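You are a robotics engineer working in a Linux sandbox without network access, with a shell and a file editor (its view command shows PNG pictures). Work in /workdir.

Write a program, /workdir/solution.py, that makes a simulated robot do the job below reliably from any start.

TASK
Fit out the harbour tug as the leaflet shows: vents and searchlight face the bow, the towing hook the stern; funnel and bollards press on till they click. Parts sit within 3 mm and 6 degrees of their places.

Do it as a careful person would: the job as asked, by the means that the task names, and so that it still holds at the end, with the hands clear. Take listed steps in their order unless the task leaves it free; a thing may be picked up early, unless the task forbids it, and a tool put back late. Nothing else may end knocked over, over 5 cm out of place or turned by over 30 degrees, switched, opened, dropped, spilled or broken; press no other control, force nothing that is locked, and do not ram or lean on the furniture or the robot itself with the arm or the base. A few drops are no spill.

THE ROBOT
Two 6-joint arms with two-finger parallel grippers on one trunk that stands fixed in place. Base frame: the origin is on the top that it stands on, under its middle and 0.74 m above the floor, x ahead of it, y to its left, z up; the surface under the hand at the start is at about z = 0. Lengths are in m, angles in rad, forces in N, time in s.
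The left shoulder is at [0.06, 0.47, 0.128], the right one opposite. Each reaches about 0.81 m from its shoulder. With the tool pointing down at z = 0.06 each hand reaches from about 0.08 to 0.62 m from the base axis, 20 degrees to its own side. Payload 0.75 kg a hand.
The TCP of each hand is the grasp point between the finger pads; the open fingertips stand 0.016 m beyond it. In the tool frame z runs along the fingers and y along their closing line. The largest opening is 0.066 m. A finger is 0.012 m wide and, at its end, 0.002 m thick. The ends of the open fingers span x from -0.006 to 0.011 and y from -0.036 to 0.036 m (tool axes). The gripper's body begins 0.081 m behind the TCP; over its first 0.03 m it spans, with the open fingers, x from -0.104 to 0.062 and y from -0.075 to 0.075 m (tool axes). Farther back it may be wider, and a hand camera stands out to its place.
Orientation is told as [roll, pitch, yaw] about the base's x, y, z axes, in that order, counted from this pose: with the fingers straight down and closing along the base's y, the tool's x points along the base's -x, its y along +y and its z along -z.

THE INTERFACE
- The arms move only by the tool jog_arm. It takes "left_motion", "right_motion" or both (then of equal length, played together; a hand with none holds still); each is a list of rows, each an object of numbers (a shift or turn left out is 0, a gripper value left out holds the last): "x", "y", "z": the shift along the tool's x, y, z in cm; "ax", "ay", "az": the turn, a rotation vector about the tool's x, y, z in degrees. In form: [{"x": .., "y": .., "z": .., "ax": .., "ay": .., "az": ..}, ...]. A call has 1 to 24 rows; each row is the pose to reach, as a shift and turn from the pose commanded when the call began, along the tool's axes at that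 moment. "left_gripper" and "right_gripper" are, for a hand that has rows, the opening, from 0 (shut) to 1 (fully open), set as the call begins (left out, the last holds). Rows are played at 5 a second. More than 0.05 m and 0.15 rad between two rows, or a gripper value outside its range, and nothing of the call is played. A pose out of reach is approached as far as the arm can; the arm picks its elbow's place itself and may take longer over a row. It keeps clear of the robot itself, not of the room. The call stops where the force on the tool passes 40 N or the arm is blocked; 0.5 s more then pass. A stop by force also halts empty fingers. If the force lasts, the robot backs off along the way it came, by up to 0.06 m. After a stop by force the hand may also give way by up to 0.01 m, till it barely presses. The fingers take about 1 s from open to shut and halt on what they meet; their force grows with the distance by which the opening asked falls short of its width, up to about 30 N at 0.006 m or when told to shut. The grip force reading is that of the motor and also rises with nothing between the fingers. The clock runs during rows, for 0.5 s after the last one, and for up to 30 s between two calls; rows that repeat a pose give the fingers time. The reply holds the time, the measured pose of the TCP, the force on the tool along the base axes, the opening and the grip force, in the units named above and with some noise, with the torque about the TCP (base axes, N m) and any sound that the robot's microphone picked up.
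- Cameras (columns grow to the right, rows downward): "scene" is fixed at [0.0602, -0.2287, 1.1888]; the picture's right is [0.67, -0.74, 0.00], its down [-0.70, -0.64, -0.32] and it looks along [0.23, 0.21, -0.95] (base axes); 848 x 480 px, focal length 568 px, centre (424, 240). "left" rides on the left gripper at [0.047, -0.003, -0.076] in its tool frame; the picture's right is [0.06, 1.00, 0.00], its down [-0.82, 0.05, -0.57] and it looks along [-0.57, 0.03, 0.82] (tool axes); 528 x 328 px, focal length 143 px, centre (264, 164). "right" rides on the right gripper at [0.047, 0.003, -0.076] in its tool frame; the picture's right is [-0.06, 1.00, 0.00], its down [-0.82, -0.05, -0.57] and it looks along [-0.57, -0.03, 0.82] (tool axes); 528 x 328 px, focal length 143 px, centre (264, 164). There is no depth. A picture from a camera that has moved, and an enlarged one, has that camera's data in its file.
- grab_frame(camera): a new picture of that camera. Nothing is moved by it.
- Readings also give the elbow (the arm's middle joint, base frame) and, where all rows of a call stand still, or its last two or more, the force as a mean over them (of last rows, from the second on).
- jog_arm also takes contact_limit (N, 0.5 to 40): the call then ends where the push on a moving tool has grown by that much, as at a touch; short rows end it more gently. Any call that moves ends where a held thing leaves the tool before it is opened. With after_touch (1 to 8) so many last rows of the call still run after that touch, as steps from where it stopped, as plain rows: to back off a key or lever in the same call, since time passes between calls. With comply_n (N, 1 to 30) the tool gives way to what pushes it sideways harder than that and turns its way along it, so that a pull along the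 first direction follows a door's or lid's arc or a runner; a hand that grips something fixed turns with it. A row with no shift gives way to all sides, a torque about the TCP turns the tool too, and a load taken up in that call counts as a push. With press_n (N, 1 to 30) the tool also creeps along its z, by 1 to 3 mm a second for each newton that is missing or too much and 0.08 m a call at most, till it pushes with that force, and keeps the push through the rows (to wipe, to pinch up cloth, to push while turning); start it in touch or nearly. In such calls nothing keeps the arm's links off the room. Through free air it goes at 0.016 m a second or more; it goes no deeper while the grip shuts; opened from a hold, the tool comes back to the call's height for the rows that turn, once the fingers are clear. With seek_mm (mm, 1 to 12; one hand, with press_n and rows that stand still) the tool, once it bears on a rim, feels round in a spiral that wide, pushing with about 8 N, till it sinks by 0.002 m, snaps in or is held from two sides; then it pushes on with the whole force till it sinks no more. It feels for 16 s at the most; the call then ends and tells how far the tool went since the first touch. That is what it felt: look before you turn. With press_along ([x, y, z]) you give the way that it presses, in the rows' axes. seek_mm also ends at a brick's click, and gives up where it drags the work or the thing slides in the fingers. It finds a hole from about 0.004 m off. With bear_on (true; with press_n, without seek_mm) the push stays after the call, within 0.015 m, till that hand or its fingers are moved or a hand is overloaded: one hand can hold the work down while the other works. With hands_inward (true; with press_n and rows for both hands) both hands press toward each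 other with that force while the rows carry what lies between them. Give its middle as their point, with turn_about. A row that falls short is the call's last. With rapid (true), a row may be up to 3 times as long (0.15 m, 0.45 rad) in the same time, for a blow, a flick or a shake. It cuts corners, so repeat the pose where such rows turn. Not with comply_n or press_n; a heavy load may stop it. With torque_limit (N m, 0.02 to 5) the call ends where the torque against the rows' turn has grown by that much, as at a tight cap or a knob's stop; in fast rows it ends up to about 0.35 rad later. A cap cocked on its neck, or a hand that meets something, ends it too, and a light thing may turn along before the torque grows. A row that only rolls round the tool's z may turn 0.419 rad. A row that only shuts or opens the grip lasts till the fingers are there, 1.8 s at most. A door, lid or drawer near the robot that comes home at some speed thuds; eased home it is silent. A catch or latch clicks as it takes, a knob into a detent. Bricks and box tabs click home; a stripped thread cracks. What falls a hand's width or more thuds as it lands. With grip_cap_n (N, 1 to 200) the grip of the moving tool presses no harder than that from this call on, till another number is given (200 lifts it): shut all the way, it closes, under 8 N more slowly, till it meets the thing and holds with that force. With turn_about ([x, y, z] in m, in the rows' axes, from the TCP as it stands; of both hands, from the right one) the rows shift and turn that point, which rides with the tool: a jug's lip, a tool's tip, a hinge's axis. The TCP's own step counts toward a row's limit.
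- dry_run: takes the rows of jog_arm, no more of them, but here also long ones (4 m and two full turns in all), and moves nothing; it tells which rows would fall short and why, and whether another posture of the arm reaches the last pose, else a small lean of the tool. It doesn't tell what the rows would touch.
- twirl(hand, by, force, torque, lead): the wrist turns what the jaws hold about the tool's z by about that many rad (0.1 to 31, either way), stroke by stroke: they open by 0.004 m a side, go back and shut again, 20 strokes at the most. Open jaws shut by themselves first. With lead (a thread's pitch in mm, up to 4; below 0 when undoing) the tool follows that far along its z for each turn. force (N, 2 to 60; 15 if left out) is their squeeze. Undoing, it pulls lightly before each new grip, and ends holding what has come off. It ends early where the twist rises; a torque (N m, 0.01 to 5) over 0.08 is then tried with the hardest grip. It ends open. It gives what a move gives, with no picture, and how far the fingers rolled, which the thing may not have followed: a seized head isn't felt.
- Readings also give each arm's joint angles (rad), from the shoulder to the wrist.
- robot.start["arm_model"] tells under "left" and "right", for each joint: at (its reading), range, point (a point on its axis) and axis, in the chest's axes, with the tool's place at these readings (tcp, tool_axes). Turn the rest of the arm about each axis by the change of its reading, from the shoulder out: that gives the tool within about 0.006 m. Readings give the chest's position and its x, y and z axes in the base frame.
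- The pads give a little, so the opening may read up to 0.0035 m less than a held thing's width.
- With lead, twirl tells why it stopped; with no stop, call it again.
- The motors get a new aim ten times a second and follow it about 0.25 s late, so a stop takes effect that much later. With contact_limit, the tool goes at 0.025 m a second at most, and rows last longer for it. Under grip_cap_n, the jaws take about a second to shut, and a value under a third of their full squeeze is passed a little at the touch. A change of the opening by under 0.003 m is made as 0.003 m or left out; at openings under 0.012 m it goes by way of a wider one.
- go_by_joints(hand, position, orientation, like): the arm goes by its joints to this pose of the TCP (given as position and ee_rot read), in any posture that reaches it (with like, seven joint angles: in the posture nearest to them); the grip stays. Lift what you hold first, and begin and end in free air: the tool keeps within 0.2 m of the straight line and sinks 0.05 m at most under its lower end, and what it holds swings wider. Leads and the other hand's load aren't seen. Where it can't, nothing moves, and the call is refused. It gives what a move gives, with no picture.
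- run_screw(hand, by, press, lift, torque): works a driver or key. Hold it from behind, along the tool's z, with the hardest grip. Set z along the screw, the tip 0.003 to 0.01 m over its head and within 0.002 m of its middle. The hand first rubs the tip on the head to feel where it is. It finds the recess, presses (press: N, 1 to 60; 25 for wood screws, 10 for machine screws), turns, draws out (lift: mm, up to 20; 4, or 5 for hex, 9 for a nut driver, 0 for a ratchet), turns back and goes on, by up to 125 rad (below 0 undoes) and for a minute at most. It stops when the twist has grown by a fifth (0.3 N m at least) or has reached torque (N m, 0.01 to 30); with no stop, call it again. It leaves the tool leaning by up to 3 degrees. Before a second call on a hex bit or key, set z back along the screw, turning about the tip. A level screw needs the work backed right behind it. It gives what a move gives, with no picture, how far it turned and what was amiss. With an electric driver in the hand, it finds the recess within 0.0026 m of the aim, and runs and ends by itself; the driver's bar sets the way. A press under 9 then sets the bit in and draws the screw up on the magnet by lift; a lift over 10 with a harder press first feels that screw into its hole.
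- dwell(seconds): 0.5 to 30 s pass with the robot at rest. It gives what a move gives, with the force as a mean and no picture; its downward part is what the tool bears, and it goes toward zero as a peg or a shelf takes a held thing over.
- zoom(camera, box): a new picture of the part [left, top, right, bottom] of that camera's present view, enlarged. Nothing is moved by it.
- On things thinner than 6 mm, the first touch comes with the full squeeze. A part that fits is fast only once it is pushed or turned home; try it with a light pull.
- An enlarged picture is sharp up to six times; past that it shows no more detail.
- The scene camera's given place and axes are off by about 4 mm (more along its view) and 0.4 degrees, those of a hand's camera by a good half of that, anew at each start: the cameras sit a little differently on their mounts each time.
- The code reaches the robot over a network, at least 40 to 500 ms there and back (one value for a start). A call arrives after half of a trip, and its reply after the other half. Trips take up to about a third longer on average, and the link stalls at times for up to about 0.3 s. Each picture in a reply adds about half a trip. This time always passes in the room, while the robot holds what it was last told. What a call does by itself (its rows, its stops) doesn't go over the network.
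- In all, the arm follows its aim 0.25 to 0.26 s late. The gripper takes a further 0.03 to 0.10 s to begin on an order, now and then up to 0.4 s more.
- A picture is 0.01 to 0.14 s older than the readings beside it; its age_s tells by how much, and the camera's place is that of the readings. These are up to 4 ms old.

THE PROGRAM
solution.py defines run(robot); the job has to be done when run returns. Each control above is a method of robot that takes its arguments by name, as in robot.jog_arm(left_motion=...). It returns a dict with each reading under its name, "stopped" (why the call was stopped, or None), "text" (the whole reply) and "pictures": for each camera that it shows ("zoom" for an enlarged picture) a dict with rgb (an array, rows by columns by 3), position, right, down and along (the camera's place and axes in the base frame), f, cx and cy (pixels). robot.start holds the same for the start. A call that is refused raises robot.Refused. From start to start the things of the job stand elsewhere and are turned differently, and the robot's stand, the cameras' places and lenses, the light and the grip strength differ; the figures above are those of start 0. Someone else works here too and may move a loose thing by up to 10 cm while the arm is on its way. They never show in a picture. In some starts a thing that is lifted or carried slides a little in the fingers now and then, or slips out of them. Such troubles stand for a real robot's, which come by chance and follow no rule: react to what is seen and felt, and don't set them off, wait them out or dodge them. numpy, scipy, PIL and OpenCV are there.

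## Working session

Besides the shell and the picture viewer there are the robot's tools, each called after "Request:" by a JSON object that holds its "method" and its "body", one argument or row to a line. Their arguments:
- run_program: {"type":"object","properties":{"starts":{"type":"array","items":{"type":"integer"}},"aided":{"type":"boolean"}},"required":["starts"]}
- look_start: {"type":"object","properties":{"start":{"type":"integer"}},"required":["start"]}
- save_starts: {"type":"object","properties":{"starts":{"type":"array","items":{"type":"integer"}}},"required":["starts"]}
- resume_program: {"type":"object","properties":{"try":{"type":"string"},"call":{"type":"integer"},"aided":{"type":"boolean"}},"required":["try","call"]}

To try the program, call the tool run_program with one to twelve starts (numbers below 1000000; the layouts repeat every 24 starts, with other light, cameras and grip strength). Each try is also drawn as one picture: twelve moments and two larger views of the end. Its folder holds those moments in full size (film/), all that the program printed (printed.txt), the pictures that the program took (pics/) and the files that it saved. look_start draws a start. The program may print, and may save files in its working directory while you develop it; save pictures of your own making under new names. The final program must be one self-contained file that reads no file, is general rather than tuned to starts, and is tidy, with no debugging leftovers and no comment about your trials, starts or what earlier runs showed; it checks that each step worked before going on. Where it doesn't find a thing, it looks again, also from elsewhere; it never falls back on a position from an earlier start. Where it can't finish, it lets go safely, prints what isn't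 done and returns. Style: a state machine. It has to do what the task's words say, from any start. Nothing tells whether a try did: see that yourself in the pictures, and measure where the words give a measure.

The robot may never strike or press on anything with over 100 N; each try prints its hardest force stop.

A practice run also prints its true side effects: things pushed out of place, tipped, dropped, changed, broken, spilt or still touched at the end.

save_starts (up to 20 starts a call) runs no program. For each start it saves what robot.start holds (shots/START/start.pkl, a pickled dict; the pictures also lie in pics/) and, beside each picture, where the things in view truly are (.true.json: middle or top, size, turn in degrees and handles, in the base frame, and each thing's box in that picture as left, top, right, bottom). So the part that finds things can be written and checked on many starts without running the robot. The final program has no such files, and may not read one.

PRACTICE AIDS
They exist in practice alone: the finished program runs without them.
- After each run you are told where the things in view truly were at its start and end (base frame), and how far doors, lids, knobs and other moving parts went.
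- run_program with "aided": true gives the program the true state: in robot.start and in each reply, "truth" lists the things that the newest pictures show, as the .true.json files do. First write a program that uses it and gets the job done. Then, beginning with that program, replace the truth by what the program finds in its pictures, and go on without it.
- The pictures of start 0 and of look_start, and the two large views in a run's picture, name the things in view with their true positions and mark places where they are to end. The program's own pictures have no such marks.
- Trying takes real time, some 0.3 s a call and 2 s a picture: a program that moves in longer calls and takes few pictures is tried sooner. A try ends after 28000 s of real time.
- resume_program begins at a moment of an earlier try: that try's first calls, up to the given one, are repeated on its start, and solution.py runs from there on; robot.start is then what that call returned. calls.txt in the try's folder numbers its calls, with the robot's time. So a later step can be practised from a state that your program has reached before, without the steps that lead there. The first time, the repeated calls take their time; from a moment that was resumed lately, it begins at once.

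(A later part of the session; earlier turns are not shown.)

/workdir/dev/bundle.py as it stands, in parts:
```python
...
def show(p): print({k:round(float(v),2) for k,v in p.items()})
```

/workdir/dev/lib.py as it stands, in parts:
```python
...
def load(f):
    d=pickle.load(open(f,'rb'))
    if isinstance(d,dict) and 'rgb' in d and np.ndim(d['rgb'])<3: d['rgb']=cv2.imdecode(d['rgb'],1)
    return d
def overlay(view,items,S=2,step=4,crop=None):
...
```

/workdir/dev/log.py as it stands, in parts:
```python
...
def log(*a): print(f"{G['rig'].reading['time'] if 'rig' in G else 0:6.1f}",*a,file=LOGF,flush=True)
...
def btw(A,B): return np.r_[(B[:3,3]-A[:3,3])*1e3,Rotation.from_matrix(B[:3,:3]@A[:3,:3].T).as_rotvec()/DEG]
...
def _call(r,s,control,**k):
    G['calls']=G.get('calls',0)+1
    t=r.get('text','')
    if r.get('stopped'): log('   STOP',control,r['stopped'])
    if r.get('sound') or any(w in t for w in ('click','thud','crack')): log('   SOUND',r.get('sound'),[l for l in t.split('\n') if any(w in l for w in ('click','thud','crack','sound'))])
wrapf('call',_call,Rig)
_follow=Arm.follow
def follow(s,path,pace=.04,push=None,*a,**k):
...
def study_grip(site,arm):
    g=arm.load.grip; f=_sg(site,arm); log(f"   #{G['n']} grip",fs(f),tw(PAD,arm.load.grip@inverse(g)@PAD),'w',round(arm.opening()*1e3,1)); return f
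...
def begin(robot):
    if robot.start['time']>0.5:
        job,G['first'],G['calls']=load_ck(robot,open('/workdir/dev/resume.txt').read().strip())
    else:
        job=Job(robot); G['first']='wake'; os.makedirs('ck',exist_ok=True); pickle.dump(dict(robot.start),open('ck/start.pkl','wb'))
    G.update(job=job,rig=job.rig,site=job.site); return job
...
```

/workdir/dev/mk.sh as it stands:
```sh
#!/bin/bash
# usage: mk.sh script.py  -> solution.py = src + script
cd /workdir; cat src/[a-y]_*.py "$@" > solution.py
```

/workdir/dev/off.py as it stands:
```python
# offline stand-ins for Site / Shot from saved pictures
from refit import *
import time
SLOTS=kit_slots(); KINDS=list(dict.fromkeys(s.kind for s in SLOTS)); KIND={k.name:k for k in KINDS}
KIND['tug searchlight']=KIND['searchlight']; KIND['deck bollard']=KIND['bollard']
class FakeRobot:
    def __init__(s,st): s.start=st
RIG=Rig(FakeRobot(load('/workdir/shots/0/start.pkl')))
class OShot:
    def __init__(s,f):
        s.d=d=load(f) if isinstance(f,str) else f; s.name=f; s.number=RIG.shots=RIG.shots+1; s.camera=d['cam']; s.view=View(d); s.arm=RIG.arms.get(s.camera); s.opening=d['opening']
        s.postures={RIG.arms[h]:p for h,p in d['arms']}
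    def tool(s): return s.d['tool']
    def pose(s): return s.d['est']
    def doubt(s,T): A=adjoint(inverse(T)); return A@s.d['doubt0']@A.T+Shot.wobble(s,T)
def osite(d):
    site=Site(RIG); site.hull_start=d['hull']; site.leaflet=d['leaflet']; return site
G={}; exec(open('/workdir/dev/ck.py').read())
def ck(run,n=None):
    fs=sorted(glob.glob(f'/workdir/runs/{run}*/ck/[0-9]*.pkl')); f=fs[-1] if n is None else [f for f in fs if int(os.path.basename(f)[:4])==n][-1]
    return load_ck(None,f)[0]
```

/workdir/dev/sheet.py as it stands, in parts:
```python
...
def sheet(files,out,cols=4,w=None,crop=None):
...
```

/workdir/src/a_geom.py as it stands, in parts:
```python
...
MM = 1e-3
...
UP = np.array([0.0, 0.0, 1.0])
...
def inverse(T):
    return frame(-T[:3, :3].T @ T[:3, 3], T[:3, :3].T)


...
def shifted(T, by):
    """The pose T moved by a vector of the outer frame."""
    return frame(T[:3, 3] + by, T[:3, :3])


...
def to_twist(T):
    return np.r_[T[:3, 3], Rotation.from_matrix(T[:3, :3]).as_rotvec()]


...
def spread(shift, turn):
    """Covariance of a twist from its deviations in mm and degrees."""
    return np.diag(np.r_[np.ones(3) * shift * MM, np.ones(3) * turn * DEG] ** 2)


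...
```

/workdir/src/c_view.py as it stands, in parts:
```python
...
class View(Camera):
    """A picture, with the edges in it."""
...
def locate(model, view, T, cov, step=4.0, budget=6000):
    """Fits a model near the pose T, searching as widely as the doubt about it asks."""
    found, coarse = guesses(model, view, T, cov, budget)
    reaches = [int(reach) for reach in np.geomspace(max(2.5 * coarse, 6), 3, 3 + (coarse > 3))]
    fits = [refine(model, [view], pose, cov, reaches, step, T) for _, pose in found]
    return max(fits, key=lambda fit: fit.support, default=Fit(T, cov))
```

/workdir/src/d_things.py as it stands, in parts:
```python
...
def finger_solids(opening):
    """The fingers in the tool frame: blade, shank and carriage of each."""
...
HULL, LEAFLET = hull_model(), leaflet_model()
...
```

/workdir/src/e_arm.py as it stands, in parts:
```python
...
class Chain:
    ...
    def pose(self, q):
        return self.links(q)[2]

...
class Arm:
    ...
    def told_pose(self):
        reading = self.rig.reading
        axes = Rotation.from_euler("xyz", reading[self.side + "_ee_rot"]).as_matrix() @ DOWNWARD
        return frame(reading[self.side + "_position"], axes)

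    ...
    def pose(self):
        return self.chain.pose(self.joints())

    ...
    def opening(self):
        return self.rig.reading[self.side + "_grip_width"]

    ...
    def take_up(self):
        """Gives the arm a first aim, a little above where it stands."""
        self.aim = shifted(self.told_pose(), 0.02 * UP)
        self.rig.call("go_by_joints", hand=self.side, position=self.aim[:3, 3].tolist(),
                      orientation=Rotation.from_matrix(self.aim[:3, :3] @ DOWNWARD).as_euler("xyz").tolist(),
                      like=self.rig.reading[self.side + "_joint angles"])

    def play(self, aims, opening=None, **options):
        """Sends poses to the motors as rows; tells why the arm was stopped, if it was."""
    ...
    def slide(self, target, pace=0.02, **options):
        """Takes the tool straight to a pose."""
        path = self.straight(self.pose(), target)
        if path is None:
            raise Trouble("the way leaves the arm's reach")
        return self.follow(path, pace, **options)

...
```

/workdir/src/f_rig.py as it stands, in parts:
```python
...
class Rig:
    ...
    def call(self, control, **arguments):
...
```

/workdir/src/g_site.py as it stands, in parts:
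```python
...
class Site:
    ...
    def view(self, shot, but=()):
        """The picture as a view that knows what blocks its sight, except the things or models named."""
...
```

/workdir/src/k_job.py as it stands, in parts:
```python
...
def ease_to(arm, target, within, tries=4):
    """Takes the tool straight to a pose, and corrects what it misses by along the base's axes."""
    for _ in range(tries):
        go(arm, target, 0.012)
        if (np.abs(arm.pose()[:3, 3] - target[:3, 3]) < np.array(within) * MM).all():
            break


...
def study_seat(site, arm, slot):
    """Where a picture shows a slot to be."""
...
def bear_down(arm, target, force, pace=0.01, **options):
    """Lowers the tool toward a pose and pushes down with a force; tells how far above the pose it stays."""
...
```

View /workdir/runs/016_start8/film.png

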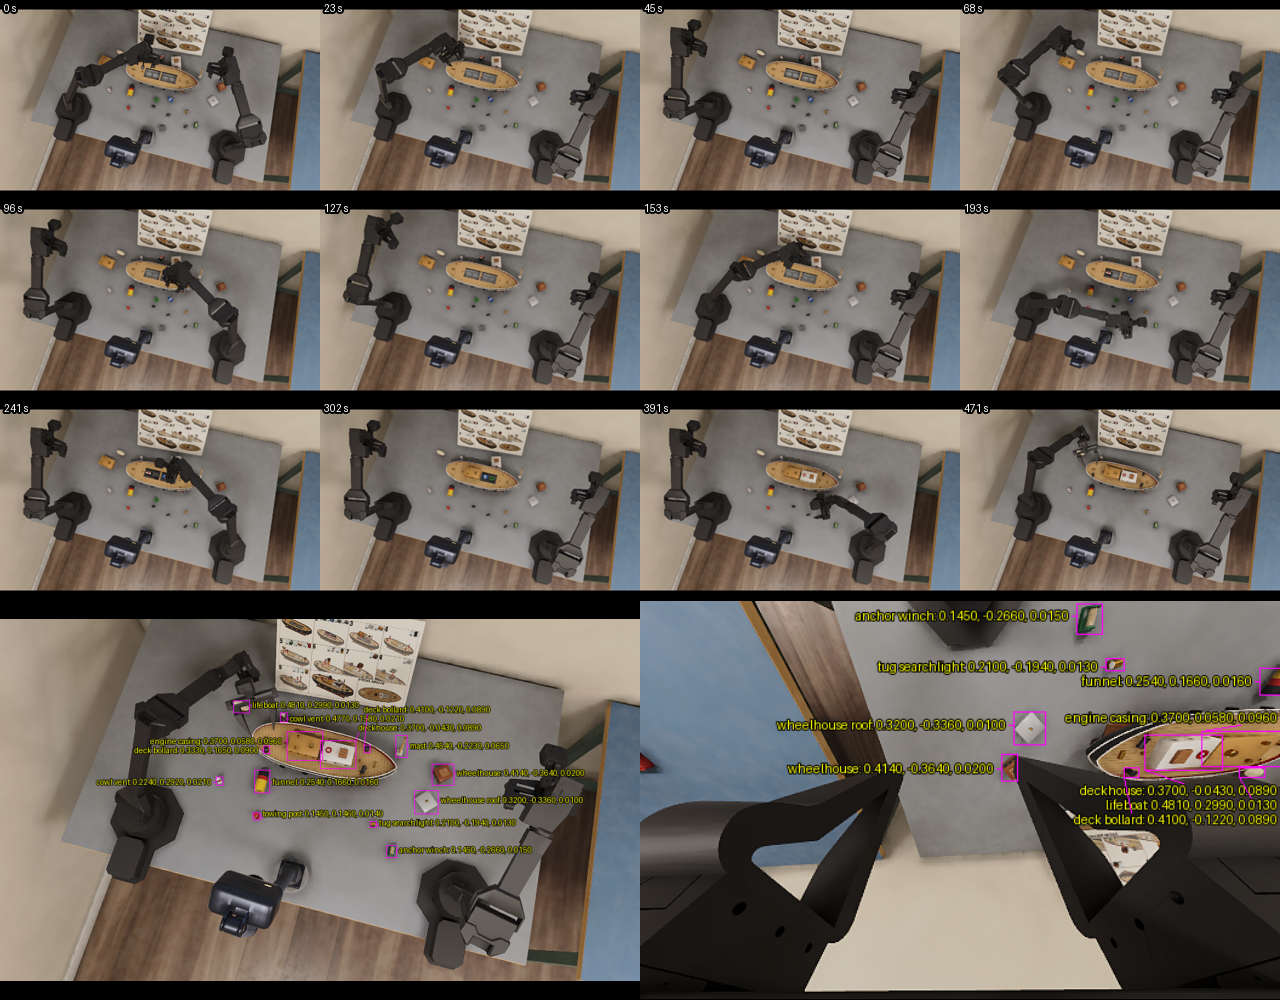

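```bash
cd /workdir && awk '$1>283 && $1<298' runs/016_start8/log.txt | cut -c1-250; awk '$1>300' runs/016_start0/log.txt | cut -c1-250 | head -20;  awk '$1>335' runs/016_start5/log.txt | cut -c1-200 | grep -v "  move" | head -70; ls runs/016_start8/ck
```

```text
 283.7    grasp True w 56.8 of 58.0 29.6
 284.7       move  [-0.6 -1.7 -1.3  0.1  0.1  0.2]  
 284.7 carry @229
 287.9 fit @230
 287.9    #123 grip sup0.70 n395 tint0.66 sh1.00 s350 [ 0.1 -0.1 -0.4  0.  -0.4  0.1] w 56.8
 287.9    #124 hull surprise [ 0.1 -0.2  0.2 -0.1 -0.  -0. ] rest [ 0.1 -0.2  0.1 -0.1 -0.  -0. ]
 289.8       move  [ 1.1  0.6  0.2 -0.2 -0.2 -0.1]  
 290.8       move  [ 0.7 -0.6  1.6  0.   0.1 -0. ]  
 291.6       move  [-1.   1.   0.4  0.   0.1 -0. ]  
 293.1       move  [-0.5 -0.1  2.5 -0.4 -0.2  0.2] push [7.5, -9.3, 16.9]
 293.1    bear 3.0 left 2.5
 294.1       move  [-0.1 -0.   5.8 -0.6 -0.5  0.1] push [6.1, -6.4, 26.2]
 294.1    bear 6.0 left 5.8
 295.1    STOP jog_arm stopped in row 1 (left hand): the force on the tool passed its limit at 40 N (the readings are from after the stop); the commanded pose is now the measured one
 296.5       move  [ 0.3 -0.4 11.1 -1.5 -0.9 -0.2]  
 296.5 verify @239
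 297.7    #125 confirm engine casing sup0.48 n383 tint0.85 sh1.00 s243 [-0.6  2.4  8.   2.9  0.5 -0.5]
 297.7 choose @241
 297.7 approach @241 deckhouse right w58 [15d o8 c3.4 side|15d o8 c0.3] seat [486. -60.  26.]
 305.3    #114 confirm deckhouse sup0.90 n364 tint0.88 sh1.00 s658 [ 1.4  0.  -0.3  0.1  0.  -0.1]
 305.3 pick @237
 306.4       move  [-1.5  0.2 -2.3  0.   0.3 -0.1]  
 308.6       move  [-1.1  1.3 -1.   0.1 -0.   0.2]  
 309.6       move  [-0.1 -1.1 -3.7 -0.2  0.3 -0.2]  
 311.0       move  [ 1.4 -0.3  1.6 -0.  -0.   0. ]  
 311.8       move  [-0.5  0.1 -1.2  0.1 -0.3  0.1]  
 314.3    grasp True w 57.1 of 58.0 29.9
 315.3       move  [ 0.8 -0.4 -0.3 -0.3 -0.1 -0.1]  
 315.3 carry @245
 317.8    STOP jog_arm stopped in row 6 (right hand): the held thing left the tool; the commanded pose is now the measured one
 317.8    SOUND None ['heard: thud']
 317.8 Traceback (most recent call last):
  File "solution.py", line 2325, in run
    while state and n<220: state=step(job,state); n+=1
                                 ~~~~^^^^^^^^^^^
  File "solution.py", line 2312, in step
    return state()
  File "solution.py", line 2205, in carry
    go_above(site, self.leave, self.leave.loaded[-1])
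 341.6    grasp True w 56.9 of 58.0 27.2
 342.8 carry @221
 349.2 fit @223
 349.2    #86 grip sup0.87 n452 tint0.52 sh1.00 s440 [ 0.4 -0.1  0.4  0.1 -0.4  0.1] w 56.9
 349.2    #87 hull surprise [ 0.  -0.1  0.3 -0.1  0.  -0.1] rest [ 0.  -0.1  0.2 -0.   0.  -0.1]
 353.6    bear 3.0 left -4.1
 354.9    bear 6.0 left -0.6
 358.9 verify @231
 360.2    #88 confirm deckhouse sup0.91 n477 tint0.77 sh1.00 s560 [-0.5 -0.6 -0.1  0.   0.2  0. ]
 360.2 choose @233
 360.2 approach @233 bollard left w12 [37d o14 c2.7|52d o14 c2.6] seat [123.  64.   8.]
 385.1    #89 confirm bollard sup0.62 n130 tint0.53 sh1.00 s48 [-0.8 -0.8 -0.4 -0.   0.2  0.1]
 385.1    #89 confirm bollard sup0.55 n105 tint0.39 sh1.00 s26 [ 1.6 -1.2 -1.7 -0.1 -0.2 -0.7]
 385.1    #89 confirm bollard sup0.40 n41 tint0.35 sh0.35 s3 [-7.4  0.2  1.   0.1  0.1 -4.2]
 385.1    #89 confirm bollard sup0.57 n39 tint0.44 sh0.24 s14 [-7.4 -1.5  0.9  0.   0.1  1.6]
 385.1 pick @237
 393.4    grasp True w 13.7 of 12.0 27.9
 394.5 carry @243
 399.2 fit @244
 399.2    #90 grip sup0.58 n196 tint0.51 sh0.97 s35 [-0.7  0.1  0.5 -0.4  0.4 -0.4] w 13.5
 399.2    #91 hull surprise [-0.1  0.6 -0.2  0.   0.   0. ] rest [-0.   0.2  0.  -0.  -0.   0. ]
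 405.1    bear 3.0 left -2.7
 406.5    bear 6.0 left -0.5
 409.3    STOP jog_arm stopped in row 9 (left hand): the force on the tool passed its limit at 45 N (the readings are from after the stop); the commanded pose is now the measured one
 409.3    bear 28.0 left -1.4
 413.3 verify @255
 415.7    #92 confirm bollard sup0.63 n212 tint0.39 sh0.94 s35 [ 0.3 -0.1 -0.8 -0.3  1.2 -1. ]
 415.7 choose @257
 415.7 approach @257 bollard right w12 [33d o14 c3.6|60d o9 c4.6] seat [174.  89.  10.]
 437.3    #93 confirm bollard sup0.62 n142 tint0.53 sh1.00 s51 [-2.3  0.8 -1.1  0.2  0.1  0.8]
 437.3    #93 confirm bollard sup0.65 n167 tint0.60 sh1.00 s55 [-2.3  0.7 -0.5 -0.1  0.1 -0.2]
 437.3    #93 confirm bollard sup0.45 n30 tint0.12 sh0.18 s-0 [ 1.8  8.4  1.4  0.2 -0.  -2.1]
 437.3    #93 confirm bollard sup0.46 n25 tint0.13 sh0.19 s0 [ 0.   7.4  1.2  0.2 -0.1  7.1]
 437.3 pick @261
 446.7    grasp True w 13.3 of 12.0 27.8
 447.9 carry @268
 454.9 fit @270
 454.9    #94 grip sup0.63 n185 tint0.29 sh0.98 s24 [-0.4  0.1  0.6 -0.4 -1.5 -0.9] w 13.3
 454.9    #95 hull surprise [-0.6  0.4  0.  -0.1  0.  -0.2] rest [-0.1  0.2 -0.  -0.   0.  -0. ]
 460.2    bear 3.0 left 2.6
 461.3    bear 6.0 left -3.0
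 463.7    STOP jog_arm stopped in row 7 (right hand): the force on the tool passed its limit at 50 N (the readings are from after the stop); the commanded pose is now the measured one
 463.7    bear 28.0 left -3.3
 468.0 verify @281
 471.0    #96 confirm bollard sup0.16 n105 tint0.18 sh0.82 s-16 [ 2.2  0.3 -3.7 -0.3 -0.   0.3]
 471.0 choose @283
 471.0 Traceback (most recent call last):
  File "solution.py", line 2325, in run
    while state and n<220: state=step(job,state); n+=1
                                 ~~~~^^^^^^^^^^^
  File "solution.py", line 2312, in step
    return state()
  File "solution.py", line 2162, in choose
    raise Trouble("no part of this step can be got at")
<run_path>.Trouble: no part of this step can be got at
0026_survey.pkl
0137_choose.pkl
0145_carry.pkl
0147_fit.pkl
0158_choose.pkl
0167_carry.pkl
0168_fit.pkl
0179_choose.pkl
0188_carry.pkl
0189_fit.pkl
0200_choose.pkl
0208_carry.pkl
0209_fit.pkl
0220_choose.pkl
0229_carry.pkl
0230_fit.pkl
0241_choose.pkl
0253_carry.pkl
0254_fit.pkl
0264_choose.pkl
0272_carry.pkl
0273_fit.pkl
0286_choose.pkl
0294_carry.pkl
0296_fit.pkl
0315_choose.pkl
0326_carry.pkl
0327_fit.pkl
0340_choose.pkl
start.pkl
```

```bash
cd /workdir && cat > dev/show.py <<'E'
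# show.py run n n n ... [-o]: pictures with overlay of believed things
from off import *
run=sys.argv[1]; ims=[]; W=int(os.environ.get('W',528))
for n in sys.argv[2:]:
    f=glob.glob(f'runs/{run}*/d/{int(n):03d}_*.pkl')[0]; d=load(f); v=View(d,d['est'])
    items=[(KIND[t[0]].model,t[1] if t[4] is None else d['tool']@t[4]) for t in d['things'] if t[5] and (t[4] is None or d['tool'] is not None)] if os.environ.get('O') else []
    im=overlay(v,items,1,6) if items else v.rgb[...,::-1].copy()
    cv2.putText(im,os.path.basename(f)[:-4],(3,14),0,.5,(0,255,255),1); ims.append(im)
sheet(ims,'t1.png',min(len(ims),int(os.environ.get('C',3))),W)
E
python3 dev/show.py 016_start8 123 124 125 131 132 133 135 137 141
```

```text
(no output)
```

View /workdir/t1.png

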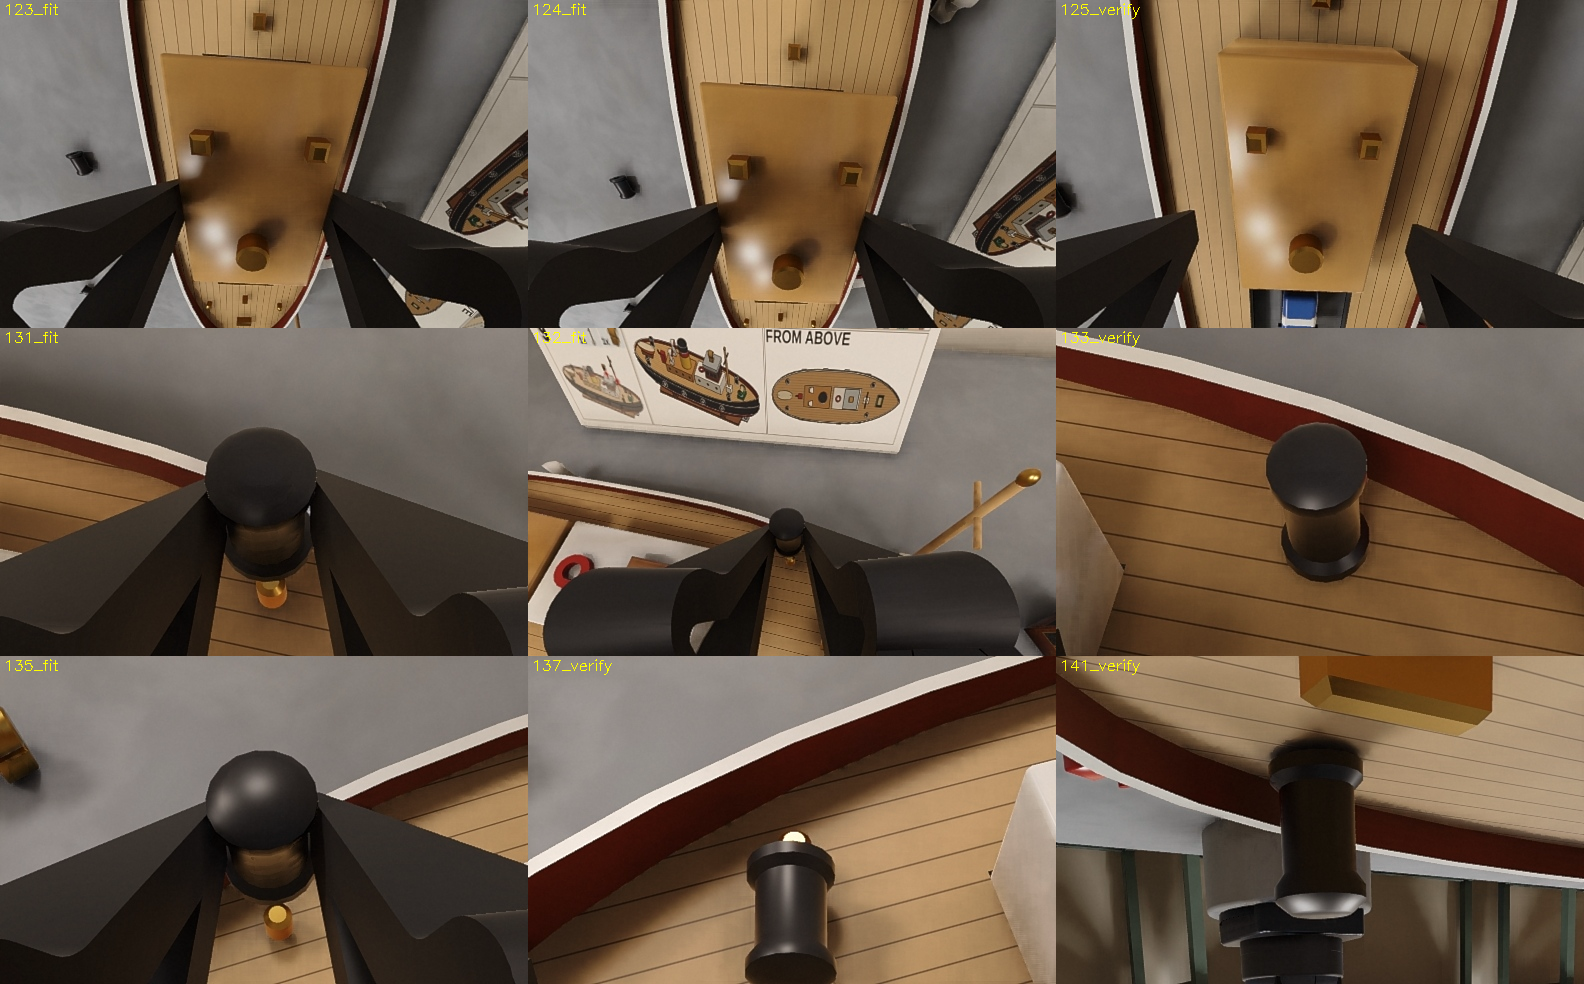

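```bash
cd /workdir && python3 - <<'E'
p='dev/log.py'; s=open(p).read()
i=s.index("    if r.get('sound') or any"); j=s.index("\n",i)
s=s[:i]+"""    for l in t.split('\\n'):
        if l and not l.startswith(('time','left','right','chest','stopped')) and control not in('zoom','grab_frame'): log('   TEXT',l)"""+s[j:]
open(p,'w').write(s)
E
cat > dev/rG.py <<'E'
def run(robot):
    job=begin(robot); G['state']='fit'; site,thing,arm=job.site,job.thing,job.move.arm
    study_grip(site,arm); seat=study_seat(site,arm,job.slot)@job.turn; tool=seat@inverse(thing.grip)
    def tell(tag): log(tag,btw(tool,arm.pose()),arm.rig.reading[arm.side+'_force'],'w',round(arm.opening()*1e3,1))
    ease_to(arm,shifted(tool,.0105*UP),(.6,.6,1.5),6); tell('hover')
    down=(arm.aim[:3,:3].T@-UP).tolist()
    for n in (3,3,6,6,10,10,14,14,18,18,22,22,26,26,30,30):
        r=arm.rig.call('jog_arm',**{arm.side+'_motion':[{}]*5},press_n=n,press_along=down); tell(f'press {n}')
    print(r['text'])
    study_grip(site,arm)
E
echo /workdir/runs/016_start8/ck/0273_fit.pkl > dev/resume.txt; dev/mk.sh dev/log.py dev/rG.py
```

```text
(no output)
```

Request:
{"method": "resume_program", "body": {
  "try": "016_start8",
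  "call": 273
}}

```text
start 8: the program ran to its end; ended at 394 s after 24 calls; force stops 5, the hardest at 52 N; side effects: tugboat bollard is still touched; picture: runs/017_start8/film.png
truly, at the start (base frame, m): ballast weight middle [0.078, -0.078, 0.011], turned -67.0 degrees; drive motor middle [0.517, 0.038, 0.014], turned 159.0 degrees; battery pack middle [0.26, -0.082, 0.013], turned -123.0 degrees; radio receiver middle [0.239, -0.001, 0.011], turned -52.0 degrees; engine casing middle [0.395, 0.362, 0.023], turned -102.0 degrees; cowl vent middle [0.224, 0.292, 0.021], turned -137.0 degrees; cowl vent middle [0.477, 0.158, 0.021], turned 157.0 degrees; deckhouse middle [0.49, -0.063, 0.025], turned 17.0 degrees; wheelhouse middle [0.414, -0.364, 0.02], turned 37.0 degrees; wheelhouse roof middle [0.32, -0.336, 0.01], turned 136.0 degrees; tug searchlight middle [0.21, -0.194, 0.013], turned -75.0 degrees; mast middle [0.454, -0.223, 0.065], turned 89.0 degrees; anchor winch middle [0.145, -0.266, 0.015], turned -90.0 degrees; towing post middle [0.145, 0.146, 0.014], turned 61.0 degrees; lifeboat middle [0.481, 0.299, 0.013], turned -106.0 degrees; funnel middle [0.254, 0.166, 0.016], turned 2.0 degrees
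truly, at the end (base frame, m): drive motor middle [0.37, 0.08, 0.078], turned 90.0 degrees; battery pack middle [0.37, -0.022, 0.077], turned -90.0 degrees; radio receiver middle [0.37, -0.064, 0.075], turned -90.0 degrees; engine casing middle [0.37, 0.058, 0.096], turned -90.0 degrees; cowl vent middle [0.224, 0.292, 0.021], turned -137.0 degrees; cowl vent middle [0.477, 0.158, 0.021], turned 157.0 degrees; deckhouse middle [0.37, -0.043, 0.089], turned -90.0 degrees; wheelhouse middle [0.414, -0.364, 0.02], turned 37.0 degrees; wheelhouse roof middle [0.32, -0.336, 0.01], turned 136.0 degrees; tug searchlight middle [0.21, -0.194, 0.013], turned -75.0 degrees; mast middle [0.454, -0.223, 0.065], turned 89.0 degrees; anchor winch middle [0.145, -0.266, 0.015], turned -90.0 degrees; towing post middle [0.145, 0.146, 0.014], turned 61.0 degrees; lifeboat middle [0.481, 0.299, 0.013], turned -106.0 degrees; funnel middle [0.254, 0.166, 0.016], turned 2.0 degrees; deck bollard middle [0.196, 0.006, 0.008], turned -80.0 degrees
time: 393.8
left_position: [0.2541, 0.4974, 0.3477]
left_ee_rot: [-0.068, -0.056, -0.044]
left_force: [-3.3, 0.0, -4.7]
left_mean force: [-2.21, -0.49, -4.6]
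left_wrist_torque: [0.01, -0.3, -0.02]
left_grip_width: 0.0661
left_finger_force: 0.0
left_joint angles: [-0.222, -0.476, 0.0, 1.618, 0.086, 1.962, -0.232]
left_elbow: [-0.023, 0.451, 0.4222]
right_position: [0.4059, -0.1189, 0.0944]
right_ee_rot: [-0.114, 1.082, -3.009]
right_force: [-1.9, 0.8, 0.8]
right_mean force: [-12.39, -11.23, 12.97]
right_wrist_torque: [-0.1, -0.47, -0.17]
right_grip_width: 0.012
right_finger_force: 30.1
right_joint angles: [1.051, 0.279, 0.0, 2.077, -1.747, 0.693, -0.845]
right_elbow: [0.1299, -0.348, 0.4]
right joints allow a turn about the tool's z of: [3.84, -2.094]
chest position: [0.0002, -0.0, 0.1279]
chest axes: [[1.0, 0.0001, 0.0001], [-0.0001, 1.0, 0.0], [-0.0001, 0.0, 1.0]]
stops so far: 5, the hardest at 52 N
stopped in row 5 (right hand): the force on the tool passed its limit at 52 N (the readings are from after the stop); the commanded pose is now the measured one
```

```bash
cd /workdir; cut -c1-200 runs/017_start8/log.txt; python3 dev/show.py 017_start8 131 133
```

```text
 362.7    #131 grip sup0.65 n189 tint0.42 sh0.97 s35 [-0.  -0.4  0.4  0.7  1.3  0.2] w 13.4
 362.7    #132 hull surprise [ 0.3  0.4  0.2  0.2 -0.1 -0.1] rest [-0.   0.1  0.   0.  -0.  -0. ]
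 364.4    TEXT stops so far: 1, the hardest at 40 N
 364.4       move  [-1.   0.9 -0.7  0.2  0.2  0.1]  
 365.3    TEXT stops so far: 1, the hardest at 40 N
 365.3       move  [-1.1  0.2 -1.1 -0.2  0.1  0.2]  
 366.3    TEXT stops so far: 1, the hardest at 40 N
 366.3       move  [-0.5  1.3  0.3 -0.1  0.2 -0.1]  
 367.2    TEXT stops so far: 1, the hardest at 40 N
 367.2       move  [ 0.3  1.3  0.8  0.2 -0.1 -0. ]  
 368.0    TEXT stops so far: 1, the hardest at 40 N
 368.0       move  [ 0.1  0.4  0.2  0.  -0.  -0. ]  
 368.0 hover [ 0.1  0.4 10.7  0.  -0.  -0. ] [5.9, 10.9, -4.4] w 13.4
 369.7    TEXT stops so far: 1, the hardest at 40 N
 369.7 press 3 [ 0.2 -0.6  9.1  0.9 -0.5 -0.3] [-0.4, 3.1, 2.9] w 13.4
 371.3    TEXT stops so far: 1, the hardest at 40 N
 371.3 press 3 [ 0.5  0.3  1.4  1.1 -0.6 -0.1] [0.4, 0.9, 4.7] w 13.4
 372.9    TEXT stops so far: 1, the hardest at 40 N
 372.9 press 6 [ 1.4  1.2 -1.2  1.5 -1.3  0. ] [-2.5, -0.5, 10.4] w 13.4
 374.6    TEXT stops so far: 1, the hardest at 40 N
 374.6 press 6 [ 1.4  1.2 -1.2  1.3 -1.4  0.2] [-3.1, 0.7, 9.1] w 13.4
 376.2    TEXT stops so far: 1, the hardest at 40 N
 376.2 press 10 [ 1.6  1.9 -1.5  1.7 -1.6  0.2] [-3.4, -1.2, 12.7] w 13.2
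 377.9    TEXT stops so far: 1, the hardest at 40 N
 377.9 press 10 [ 1.7  2.  -1.6  1.6 -1.7  0.1] [-4.7, -2.8, 12.5] w 13.2
 379.5    TEXT stops so far: 1, the hardest at 40 N
 379.5 press 14 [ 2.4  2.2 -2.   1.9 -1.9  0.1] [-5.9, -4.0, 15.5] w 13.2
 381.1    TEXT stops so far: 1, the hardest at 40 N
 381.1 press 14 [ 2.5  2.2 -2.1  2.  -2.   0.1] [-5.2, -3.1, 15.9] w 13.2
 382.7    TEXT stops so far: 1, the hardest at 40 N
 382.7 press 18 [ 2.7  2.3 -2.3  2.5 -2.2 -0. ] [-10.4, -10.7, 22.7] w 13.4
 384.4    TEXT stops so far: 1, the hardest at 40 N
 384.4 press 18 [ 2.8  2.3 -2.3  2.6 -2.3 -0.1] [-12.1, -11.4, 24.0] w 13.4
 386.0    TEXT stops so far: 1, the hardest at 40 N
 386.0 press 22 [ 2.9  2.3 -2.4  3.1 -2.6 -0.3] [-16.0, -15.7, 27.1] w 13.4
 387.6    TEXT stops so far: 1, the hardest at 40 N
 387.6 press 22 [ 3.   2.4 -2.4  3.1 -2.9 -0.1] [-15.0, -13.9, 27.5] w 13.4
 389.0    STOP jog_arm stopped in row 4 (right hand): the force on the tool passed its limit at 40 N (the readings are from after the stop); the commanded pose is now the measured one
 389.0    TEXT stops so far: 2, the hardest at 40 N
 389.0 press 26 [ 3.3  2.3 -2.1  3.2 -3.3 -0.2] [-1.7, -2.1, 1.7] w 13.4
 390.7    STOP jog_arm stopped in row 5 (right hand): the force on the tool passed its limit at 43 N (the readings are from after the stop); the commanded pose is now the measured one
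 390.7    TEXT stops so far: 3, the hardest at 43 N
 390.7 press 26 [ 4.7  2.9 -3.   4.8 -5.1 -0.8] [-1.5, -3.2, 2.2] w 13.2
 392.3    STOP jog_arm stopped in row 5 (right hand): the force on the tool passed its limit at 40 N (the readings are from after the stop); the commanded pose is now the measured one
 392.3    TEXT stops so far: 4, the hardest at 43 N
 392.3 press 30 [ 6.6  2.7 -4.3  5.7 -6.5 -1.5] [-0.8, -3.3, 0.8] w 12.3
 393.8    STOP jog_arm stopped in row 5 (right hand): the force on the tool passed its limit at 52 N (the readings are from after the stop); the commanded pose is now the measured one
 393.8    TEXT stops so far: 5, the hardest at 52 N
 393.8 press 30 [ 6.8  3.  -4.6  6.1 -8.3 -1.6] [-1.9, 0.8, 0.8] w 12.0
 393.8    #133 grip sup0.87 n73 tint0.39 sh0.75 s20 [ -0.9  -0.1  -3.3  -1.5 -21.5  -0.7] w 12.0
```

View /workdir/t1.png

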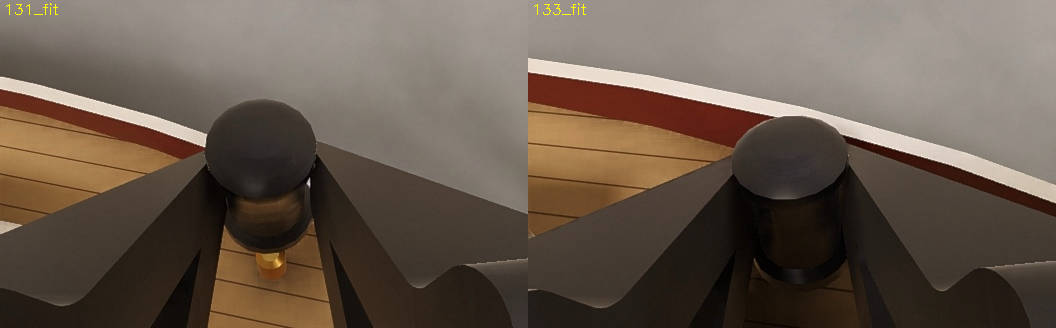

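```bash
cd /workdir && sed -i "s/'chest','stopped'))/'chest','stop'))/" dev/log.py && cat > dev/rG.py <<'E'
def run(robot):
    job=begin(robot); G['state']='fit'; site,thing,arm=job.site,job.thing,job.move.arm
    study_grip(site,arm); seat=study_seat(site,arm,job.slot)@job.turn; tool=seat@inverse(thing.grip)
    def tell(tag): log(tag,btw(tool,arm.pose()),arm.rig.reading[arm.side+'_force'],'w',round(arm.opening()*1e3,1))
    ease_to(arm,shifted(tool,.0105*UP),(.6,.6,1.5),6); tell('hover')
    for n in (1,4,8,12,16,20,24):
        bear_down(arm,shifted(tool,.002*UP),1); tell('in')
        bear_down(arm,tool,n); tell(f'press {n}'); arm.rig.call('dwell',seconds=1); tell('dwell')
        arm.slide(shifted(tool,.004*UP),.01); tell('pull'); study_grip(site,arm)
        if arm.pose()[2,3]-tool[2,3]<.0015: break
E
dev/mk.sh dev/log.py dev/rG.py
```

```text
(no output)
```

Request:
{"method": "resume_program", "body": {
  "try": "016_start8",
  "call": 273
}}

```text
start 8: the program ran to its end; ended at 387 s after 23 calls; force stops 0; side effects: tugboat bollard is still touched; picture: runs/018_start8/film.png
truly, at the start (base frame, m): ballast weight middle [0.078, -0.078, 0.011], turned -67.0 degrees; drive motor middle [0.517, 0.038, 0.014], turned 159.0 degrees; battery pack middle [0.26, -0.082, 0.013], turned -123.0 degrees; radio receiver middle [0.239, -0.001, 0.011], turned -52.0 degrees; engine casing middle [0.395, 0.362, 0.023], turned -102.0 degrees; cowl vent middle [0.224, 0.292, 0.021], turned -137.0 degrees; cowl vent middle [0.477, 0.158, 0.021], turned 157.0 degrees; deckhouse middle [0.49, -0.063, 0.025], turned 17.0 degrees; wheelhouse middle [0.414, -0.364, 0.02], turned 37.0 degrees; wheelhouse roof middle [0.32, -0.336, 0.01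], turned 136.0 degrees; tug searchlight middle [0.21, -0.194, 0.013], turned -75.0 degrees; mast middle [0.454, -0.223, 0.065], turned 89.0 degrees; anchor winch middle [0.145, -0.266, 0.015], turned -90.0 degrees; towing post middle [0.145, 0.146, 0.014], turned 61.0 degrees; lifeboat middle [0.481, 0.299, 0.013], turned -106.0 degrees; funnel middle [0.254, 0.166, 0.016], turned 2.0 degrees
truly, at the end (base frame, m): engine casing middle [0.37, 0.058, 0.096], turned -90.0 degrees; cowl vent middle [0.224, 0.292, 0.021], turned -137.0 degrees; cowl vent middle [0.477, 0.158, 0.021], turned 157.0 degrees; deckhouse middle [0.37, -0.043, 0.089], turned -90.0 degrees; wheelhouse middle [0.414, -0.364, 0.02], turned 37.0 degrees; wheelhouse roof middle [0.32, -0.336, 0.01], turned 136.0 degrees; tug searchlight middle [0.21, -0.194, 0.013], turned -75.0 degrees; mast middle [0.454, -0.223, 0.065], turned 89.0 degrees; anchor winch middle [0.145, -0.266, 0.015], turned -90.0 degrees; towing post middle [0.145, 0.146, 0.014], turned 61.0 degrees; lifeboat middle [0.481, 0.299, 0.013], turned -106.0 degrees; funnel middle [0.254, 0.166, 0.016], turned 2.0 degrees; deck bollard middle [0.196, 0.006, 0.008], turned -80.0 degrees; deck bollard middle [0.41, -0.122, 0.089], turned -156.0 degrees; deck bollard middle [0.167, -0.093, 0.008], turned -61.0 degrees; leaflet middle [0.678, 0.01, 0.133], turned -86.0 degrees
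```

```bash
cd /workdir; grep -v " move " runs/018_start8/log.txt | cut -c1-200
```

```text
 362.7    #131 grip sup0.64 n189 tint0.43 sh0.97 s34 [-0.  -0.4  0.5  0.5  1.4  0.2] w 13.4
 362.7    #132 hull surprise [ 0.3  0.4  0.2  0.2 -0.1 -0.1] rest [-0.   0.1  0.   0.  -0.  -0. ]
 364.4 hover [-0.4  0.3 10.7  0.2  0.1 -0.2] [0.2, 0.9, 5.1] w 13.4
 365.8    bear 1 left -1.7
 365.8 in [-0.1  0.7  0.3 -0.2  0.1  0. ] [-0.6, -1.8, 2.3] w 13.4
 366.8    bear 1 left 0.1
 366.8 press 1 [-0.2  0.6  0.1  0.   0.3 -0.1] [3.1, 6.3, -0.9] w 13.4
 368.5 dwell [-0.2  0.6  0.1  0.   0.3 -0.1] [4.3, 7.1, -0.8] w 13.4
 369.5 pull [-0.3  0.3  2.2 -0.4  0.4  0.1] [3.8, 2.7, -8.3] w 13.4
 369.5    #133 grip sup0.74 n187 tint0.50 sh0.95 s47 [0.3 0.  0.1 0.7 4.4 0.6] w 13.4
 370.8    bear 1 left -0.3
 370.8 in [-0.5  0.2  1.7  0.1 -0.2  0.1] [2.5, 5.2, 2.4] w 13.4
 371.9    bear 4 left -1.2
 371.9 press 4 [ 0.6  1.  -1.2  0.1 -0.4  0.3] [-2.7, -3.2, 10.0] w 13.2
 373.5 dwell [ 0.7  1.1 -1.2  0.1 -0.4  0.4] [-1.8, -1.8, 10.2] w 13.2
 374.7 pull [-0.2  0.4  2.7 -0.3 -0.2  0.1] [3.0, 3.9, -7.5] w 13.2
 374.7    #134 grip sup0.70 n188 tint0.47 sh0.94 s41 [ 0.4  0.2 -0.2 -0.2 -0.9 -0.5] w 13.2
 376.1    bear 1 left 0.8
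 376.1 in [-0.6  0.6  2.8  0.2 -0.  -0. ] [1.1, 2.8, 1.2] w 13.2
 377.3    bear 8 left -1.5
 377.3 press 8 [-0.1  0.7 -1.5 -0.2 -0.1  0.6] [-0.3, 1.7, 14.5] w 13.2
 378.9 dwell [-0.1  0.7 -1.6 -0.3 -0.1  0.6] [-0.3, 1.8, 15.6] w 13.2
 380.6 pull [-0.4 -0.4  5.6  0.2  0.1  0. ] [3.0, 3.9, -6.7] w 13.4
 380.6    #135 grip sup0.67 n191 tint0.52 sh0.96 s42 [ 0.2 -0.1  0.2  0.7  1.1  0.2] w 13.4
 381.9    bear 1 left 3.3
 381.9 in [ 0.6  0.2  5.3  0.4 -0.5  0.1] [-1.0, -1.1, 8.6] w 13.4
 383.4    bear 12 left -1.5
 383.4 press 12 [-0.3  1.  -1.5 -0.4  0.1  0.4] [-2.6, -5.6, 22.3] w 13.4
 385.0 dwell [-0.3  1.  -1.6 -0.4  0.1  0.4] [-3.3, -7.0, 21.3] w 13.4
 386.6    TEXT heard: snap
 386.6 pull [ 0.4  0.9 -2.1 -0.7  0.7  0.2] [4.6, 4.5, -15.7] w 13.4
 386.6    #136 grip sup0.67 n105 tint0.44 sh0.88 s20 [ 0.2  0.1 -0.3 -0.2 -2.3 -0.3] w 13.4
```

```bash
cd /workdir && cat > dev/rG.py <<'E'
def run(robot):
    job=begin(robot); G['state']='x'; site,thing,arm=job.site,job.thing,job.move.arm
    study_grip(site,arm); seat=study_seat(site,arm,job.slot)@job.turn
    def tell(tag): log(tag,btw(tool,arm.pose()),arm.rig.reading[arm.side+'_force'],'w',round(arm.opening()*1e3,1))
    for off in ((2.2,0),(0,2.2),(-2.2,0),(0,-2.2),(2.5,2.5),(-2.5,-2.5)):
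        tool=seat@inverse(thing.grip)
        ease_to(arm,shifted(tool,np.r_[off,10]*MM),(.6,.6,1.5),4); tell(f'hover {off}')
        down=(arm.aim[:3,:3].T@-UP).tolist()
        r=arm.rig.call('jog_arm',**{arm.side+'_motion':[{}]*3},press_n=4,press_along=down,seek_mm=4); tell('seek')
        arm.aim=shifted(arm.told_pose(),.006*UP); arm.play([shifted(arm.aim,.016*UP)]); tell('up'); arm.take_up(); tell('taken up')
        study_grip(site,arm)
        if arm.opening()<.01: break
E
dev/mk.sh dev/log.py dev/rG.py
```

```text
(no output)
```

Request:
{"method": "resume_program", "body": {
  "try": "016_start8",
  "call": 273
}}

```text
start 8: the program crashed; ended at 385 s after 9 calls; force stops 0; side effects: tugboat bollard is still touched; picture: runs/019_start8/film.png
truly, at the start (base frame, m): ballast weight middle [0.078, -0.078, 0.011], turned -67.0 degrees; drive motor middle [0.517, 0.038, 0.014], turned 159.0 degrees; battery pack middle [0.26, -0.082, 0.013], turned -123.0 degrees; radio receiver middle [0.239, -0.001, 0.011], turned -52.0 degrees; engine casing middle [0.395, 0.362, 0.023], turned -102.0 degrees; cowl vent middle [0.224, 0.292, 0.021], turned -137.0 degrees; cowl vent middle [0.477, 0.158, 0.021], turned 157.0 degrees; deckhouse middle [0.49, -0.063, 0.025], turned 17.0 degrees; wheelhouse middle [0.414, -0.364, 0.02], turned 37.0 degrees; wheelhouse roof middle [0.32, -0.336, 0.01], turned 136.0 degrees; tug searchlight middle [0.21, -0.194, 0.013], turned -75.0 degrees; mast middle [0.454, -0.223, 0.065], turned 89.0 degrees; anchor winch middle [0.145, -0.266, 0.015], turned -90.0 degrees; towing post middle [0.145, 0.146, 0.014], turned 61.0 degrees; lifeboat middle [0.481, 0.299, 0.013], turned -106.0 degrees;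 funnel middle [0.254, 0.166, 0.016], turned 2.0 degrees
truly, at the end (base frame, m): engine casing middle [0.37, 0.058, 0.096], turned -90.0 degrees; cowl vent middle [0.224, 0.292, 0.021], turned -137.0 degrees; cowl vent middle [0.477, 0.158, 0.021], turned 157.0 degrees; deckhouse middle [0.37, -0.043, 0.089], turned -90.0 degrees; wheelhouse middle [0.414, -0.364, 0.02], turned 37.0 degrees; wheelhouse roof middle [0.32, -0.336, 0.01], turned 136.0 degrees; tug searchlight middle [0.21, -0.194, 0.013], turned -75.0 degrees; mast middle [0.454, -0.223, 0.065], turned 89.0 degrees; anchor winch middle [0.145, -0.266, 0.015], turned -90.0 degrees; towing post middle [0.145, 0.146, 0.014], turned 61.0 degrees; lifeboat middle [0.481, 0.299, 0.013], turned -106.0 degrees; funnel middle [0.254, 0.166, 0.016], turned 2.0 degrees; deck bollard middle [0.196, 0.006, 0.008], turned -80.0 degrees; deck bollard middle [0.411, -0.125, 0.099], turned -156.0 degrees; deck bollard middle [0.167, -0.093, 0.008], turned -61.0 degrees; leaflet middle [0.678, 0.01, 0.133], turned -86.0 degrees
Traceback (most recent call last):
  File "solution.py", line 2329, in run
    ease_to(arm,shifted(tool,np.r_[off,10]*MM),(.6,.6,1.5),4); tell(f'hover {off}')
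    ~~~~~~~^^^^^^^^^^^^^^^^^^^^^^^^^^^^^^^^^^^^^^^^^^^^^^^^^^
  File "solution.py", line 2021, in ease_to
    go(arm, target, 0.012)
    ~~^^^^^^^^^^^^^^^^^^^^
  File "solution.py", line 2013, in go
    stopped = arm.slide(target, pace, **options)
  File "solution.py", line 1086, in slide
    raise Trouble("the way leaves the arm's reach")
<run_path>.Trouble: the way leaves the arm's reach
```

```bash
cd /workdir; grep -v " move " runs/019_start8/log.txt | cut -c1-330
```

```text
 362.7    #131 grip sup0.62 n188 tint0.39 sh0.96 s31 [ 0.6 -0.2  0.8  0.1  0.8 -0.2] w 13.4
 362.7    #132 hull surprise [ 0.3  0.3  0.2  0.1 -0.1 -0.1] rest [-0.   0.1  0.   0.  -0.  -0. ]
 366.4 hover (2.2, 0) [ 2.2  0.1 10.2 -0.3 -0.  -0. ] [-1.0, -2.9, -3.9] w 13.4
 382.7    STOP jog_arm stopped in row 3 (right hand): it sank and bears again, or is held from two sides; the commanded pose is now the measured one
 382.7    TEXT the right tool went since the first touch: [-0.0014, -0.0003, -0.0046]
 382.7 seek [ 4.   2.1  1.4  1.7 -2.2 -3.6] [-1.4, -3.2, 2.6] w 11.5
 383.5 up [ 4.   1.6  6.5  0.5 -1.7 -3.5] [1.9, 1.5, -7.6] w 11.5
 384.5 taken up [ 2.2 -1.9  7.6 -1.4 -0.7 -3.3] [1.5, 0.8, -8.1] w 11.5
 384.5    #133 grip sup0.56 n152 tint0.24 sh0.86 s13 [  0.7  -0.3   3.3  -0.5 -30.1  -0.4] w 11.5
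```

```bash
cd /workdir && cat > dev/q4.py <<'E'
from off import *
ims=[]
for run,n in (('016_start8',131),('016_start8',135),('016_start8',139),('016_start5',90),('016_start5',94)):
    d=load(glob.glob(f'runs/{run}/d/{n:03d}_*')[0]); d2=load(glob.glob(f'runs/{run}/d/{n+1:03d}_*')[0])
    t=[t for t in d2['things'] if t[5]][0]; m=KIND[t[0]].model
    site=osite(d2); sh=OShot(d2); v2=site.view(sh,[HULL]); f=locate(HULL,v2,d2['hull'],spread(1,.2))
    v=View(d,d2['est'],[(s,d2['tool']) for s in finger_solids(d['opening'])])
    print(n,f.support,to_twist(inverse(d2['hull'])@f.pose)[:3]*1e3)
    ims.append(overlay(v,[(m,d2['tool']@t[4]),(HULL,f.pose)],2,3,(600,620)))
sheet(ims,'t1.png',3)
E
python3 dev/q4.py
```

```text
131 0.6056284790729148 [-0.2213  0.4788  0.5543]
135 0.6711813369584873 [-0.479   0.0556  0.0809]
139 0.6158135921556773 [-0.7545  0.6844 -0.2691]
90 0.7043190296172651 [-0.8181 -0.082  -0.1483]
94 0.5578888609261317 [-0.139  -0.2692 -0.4391]
```

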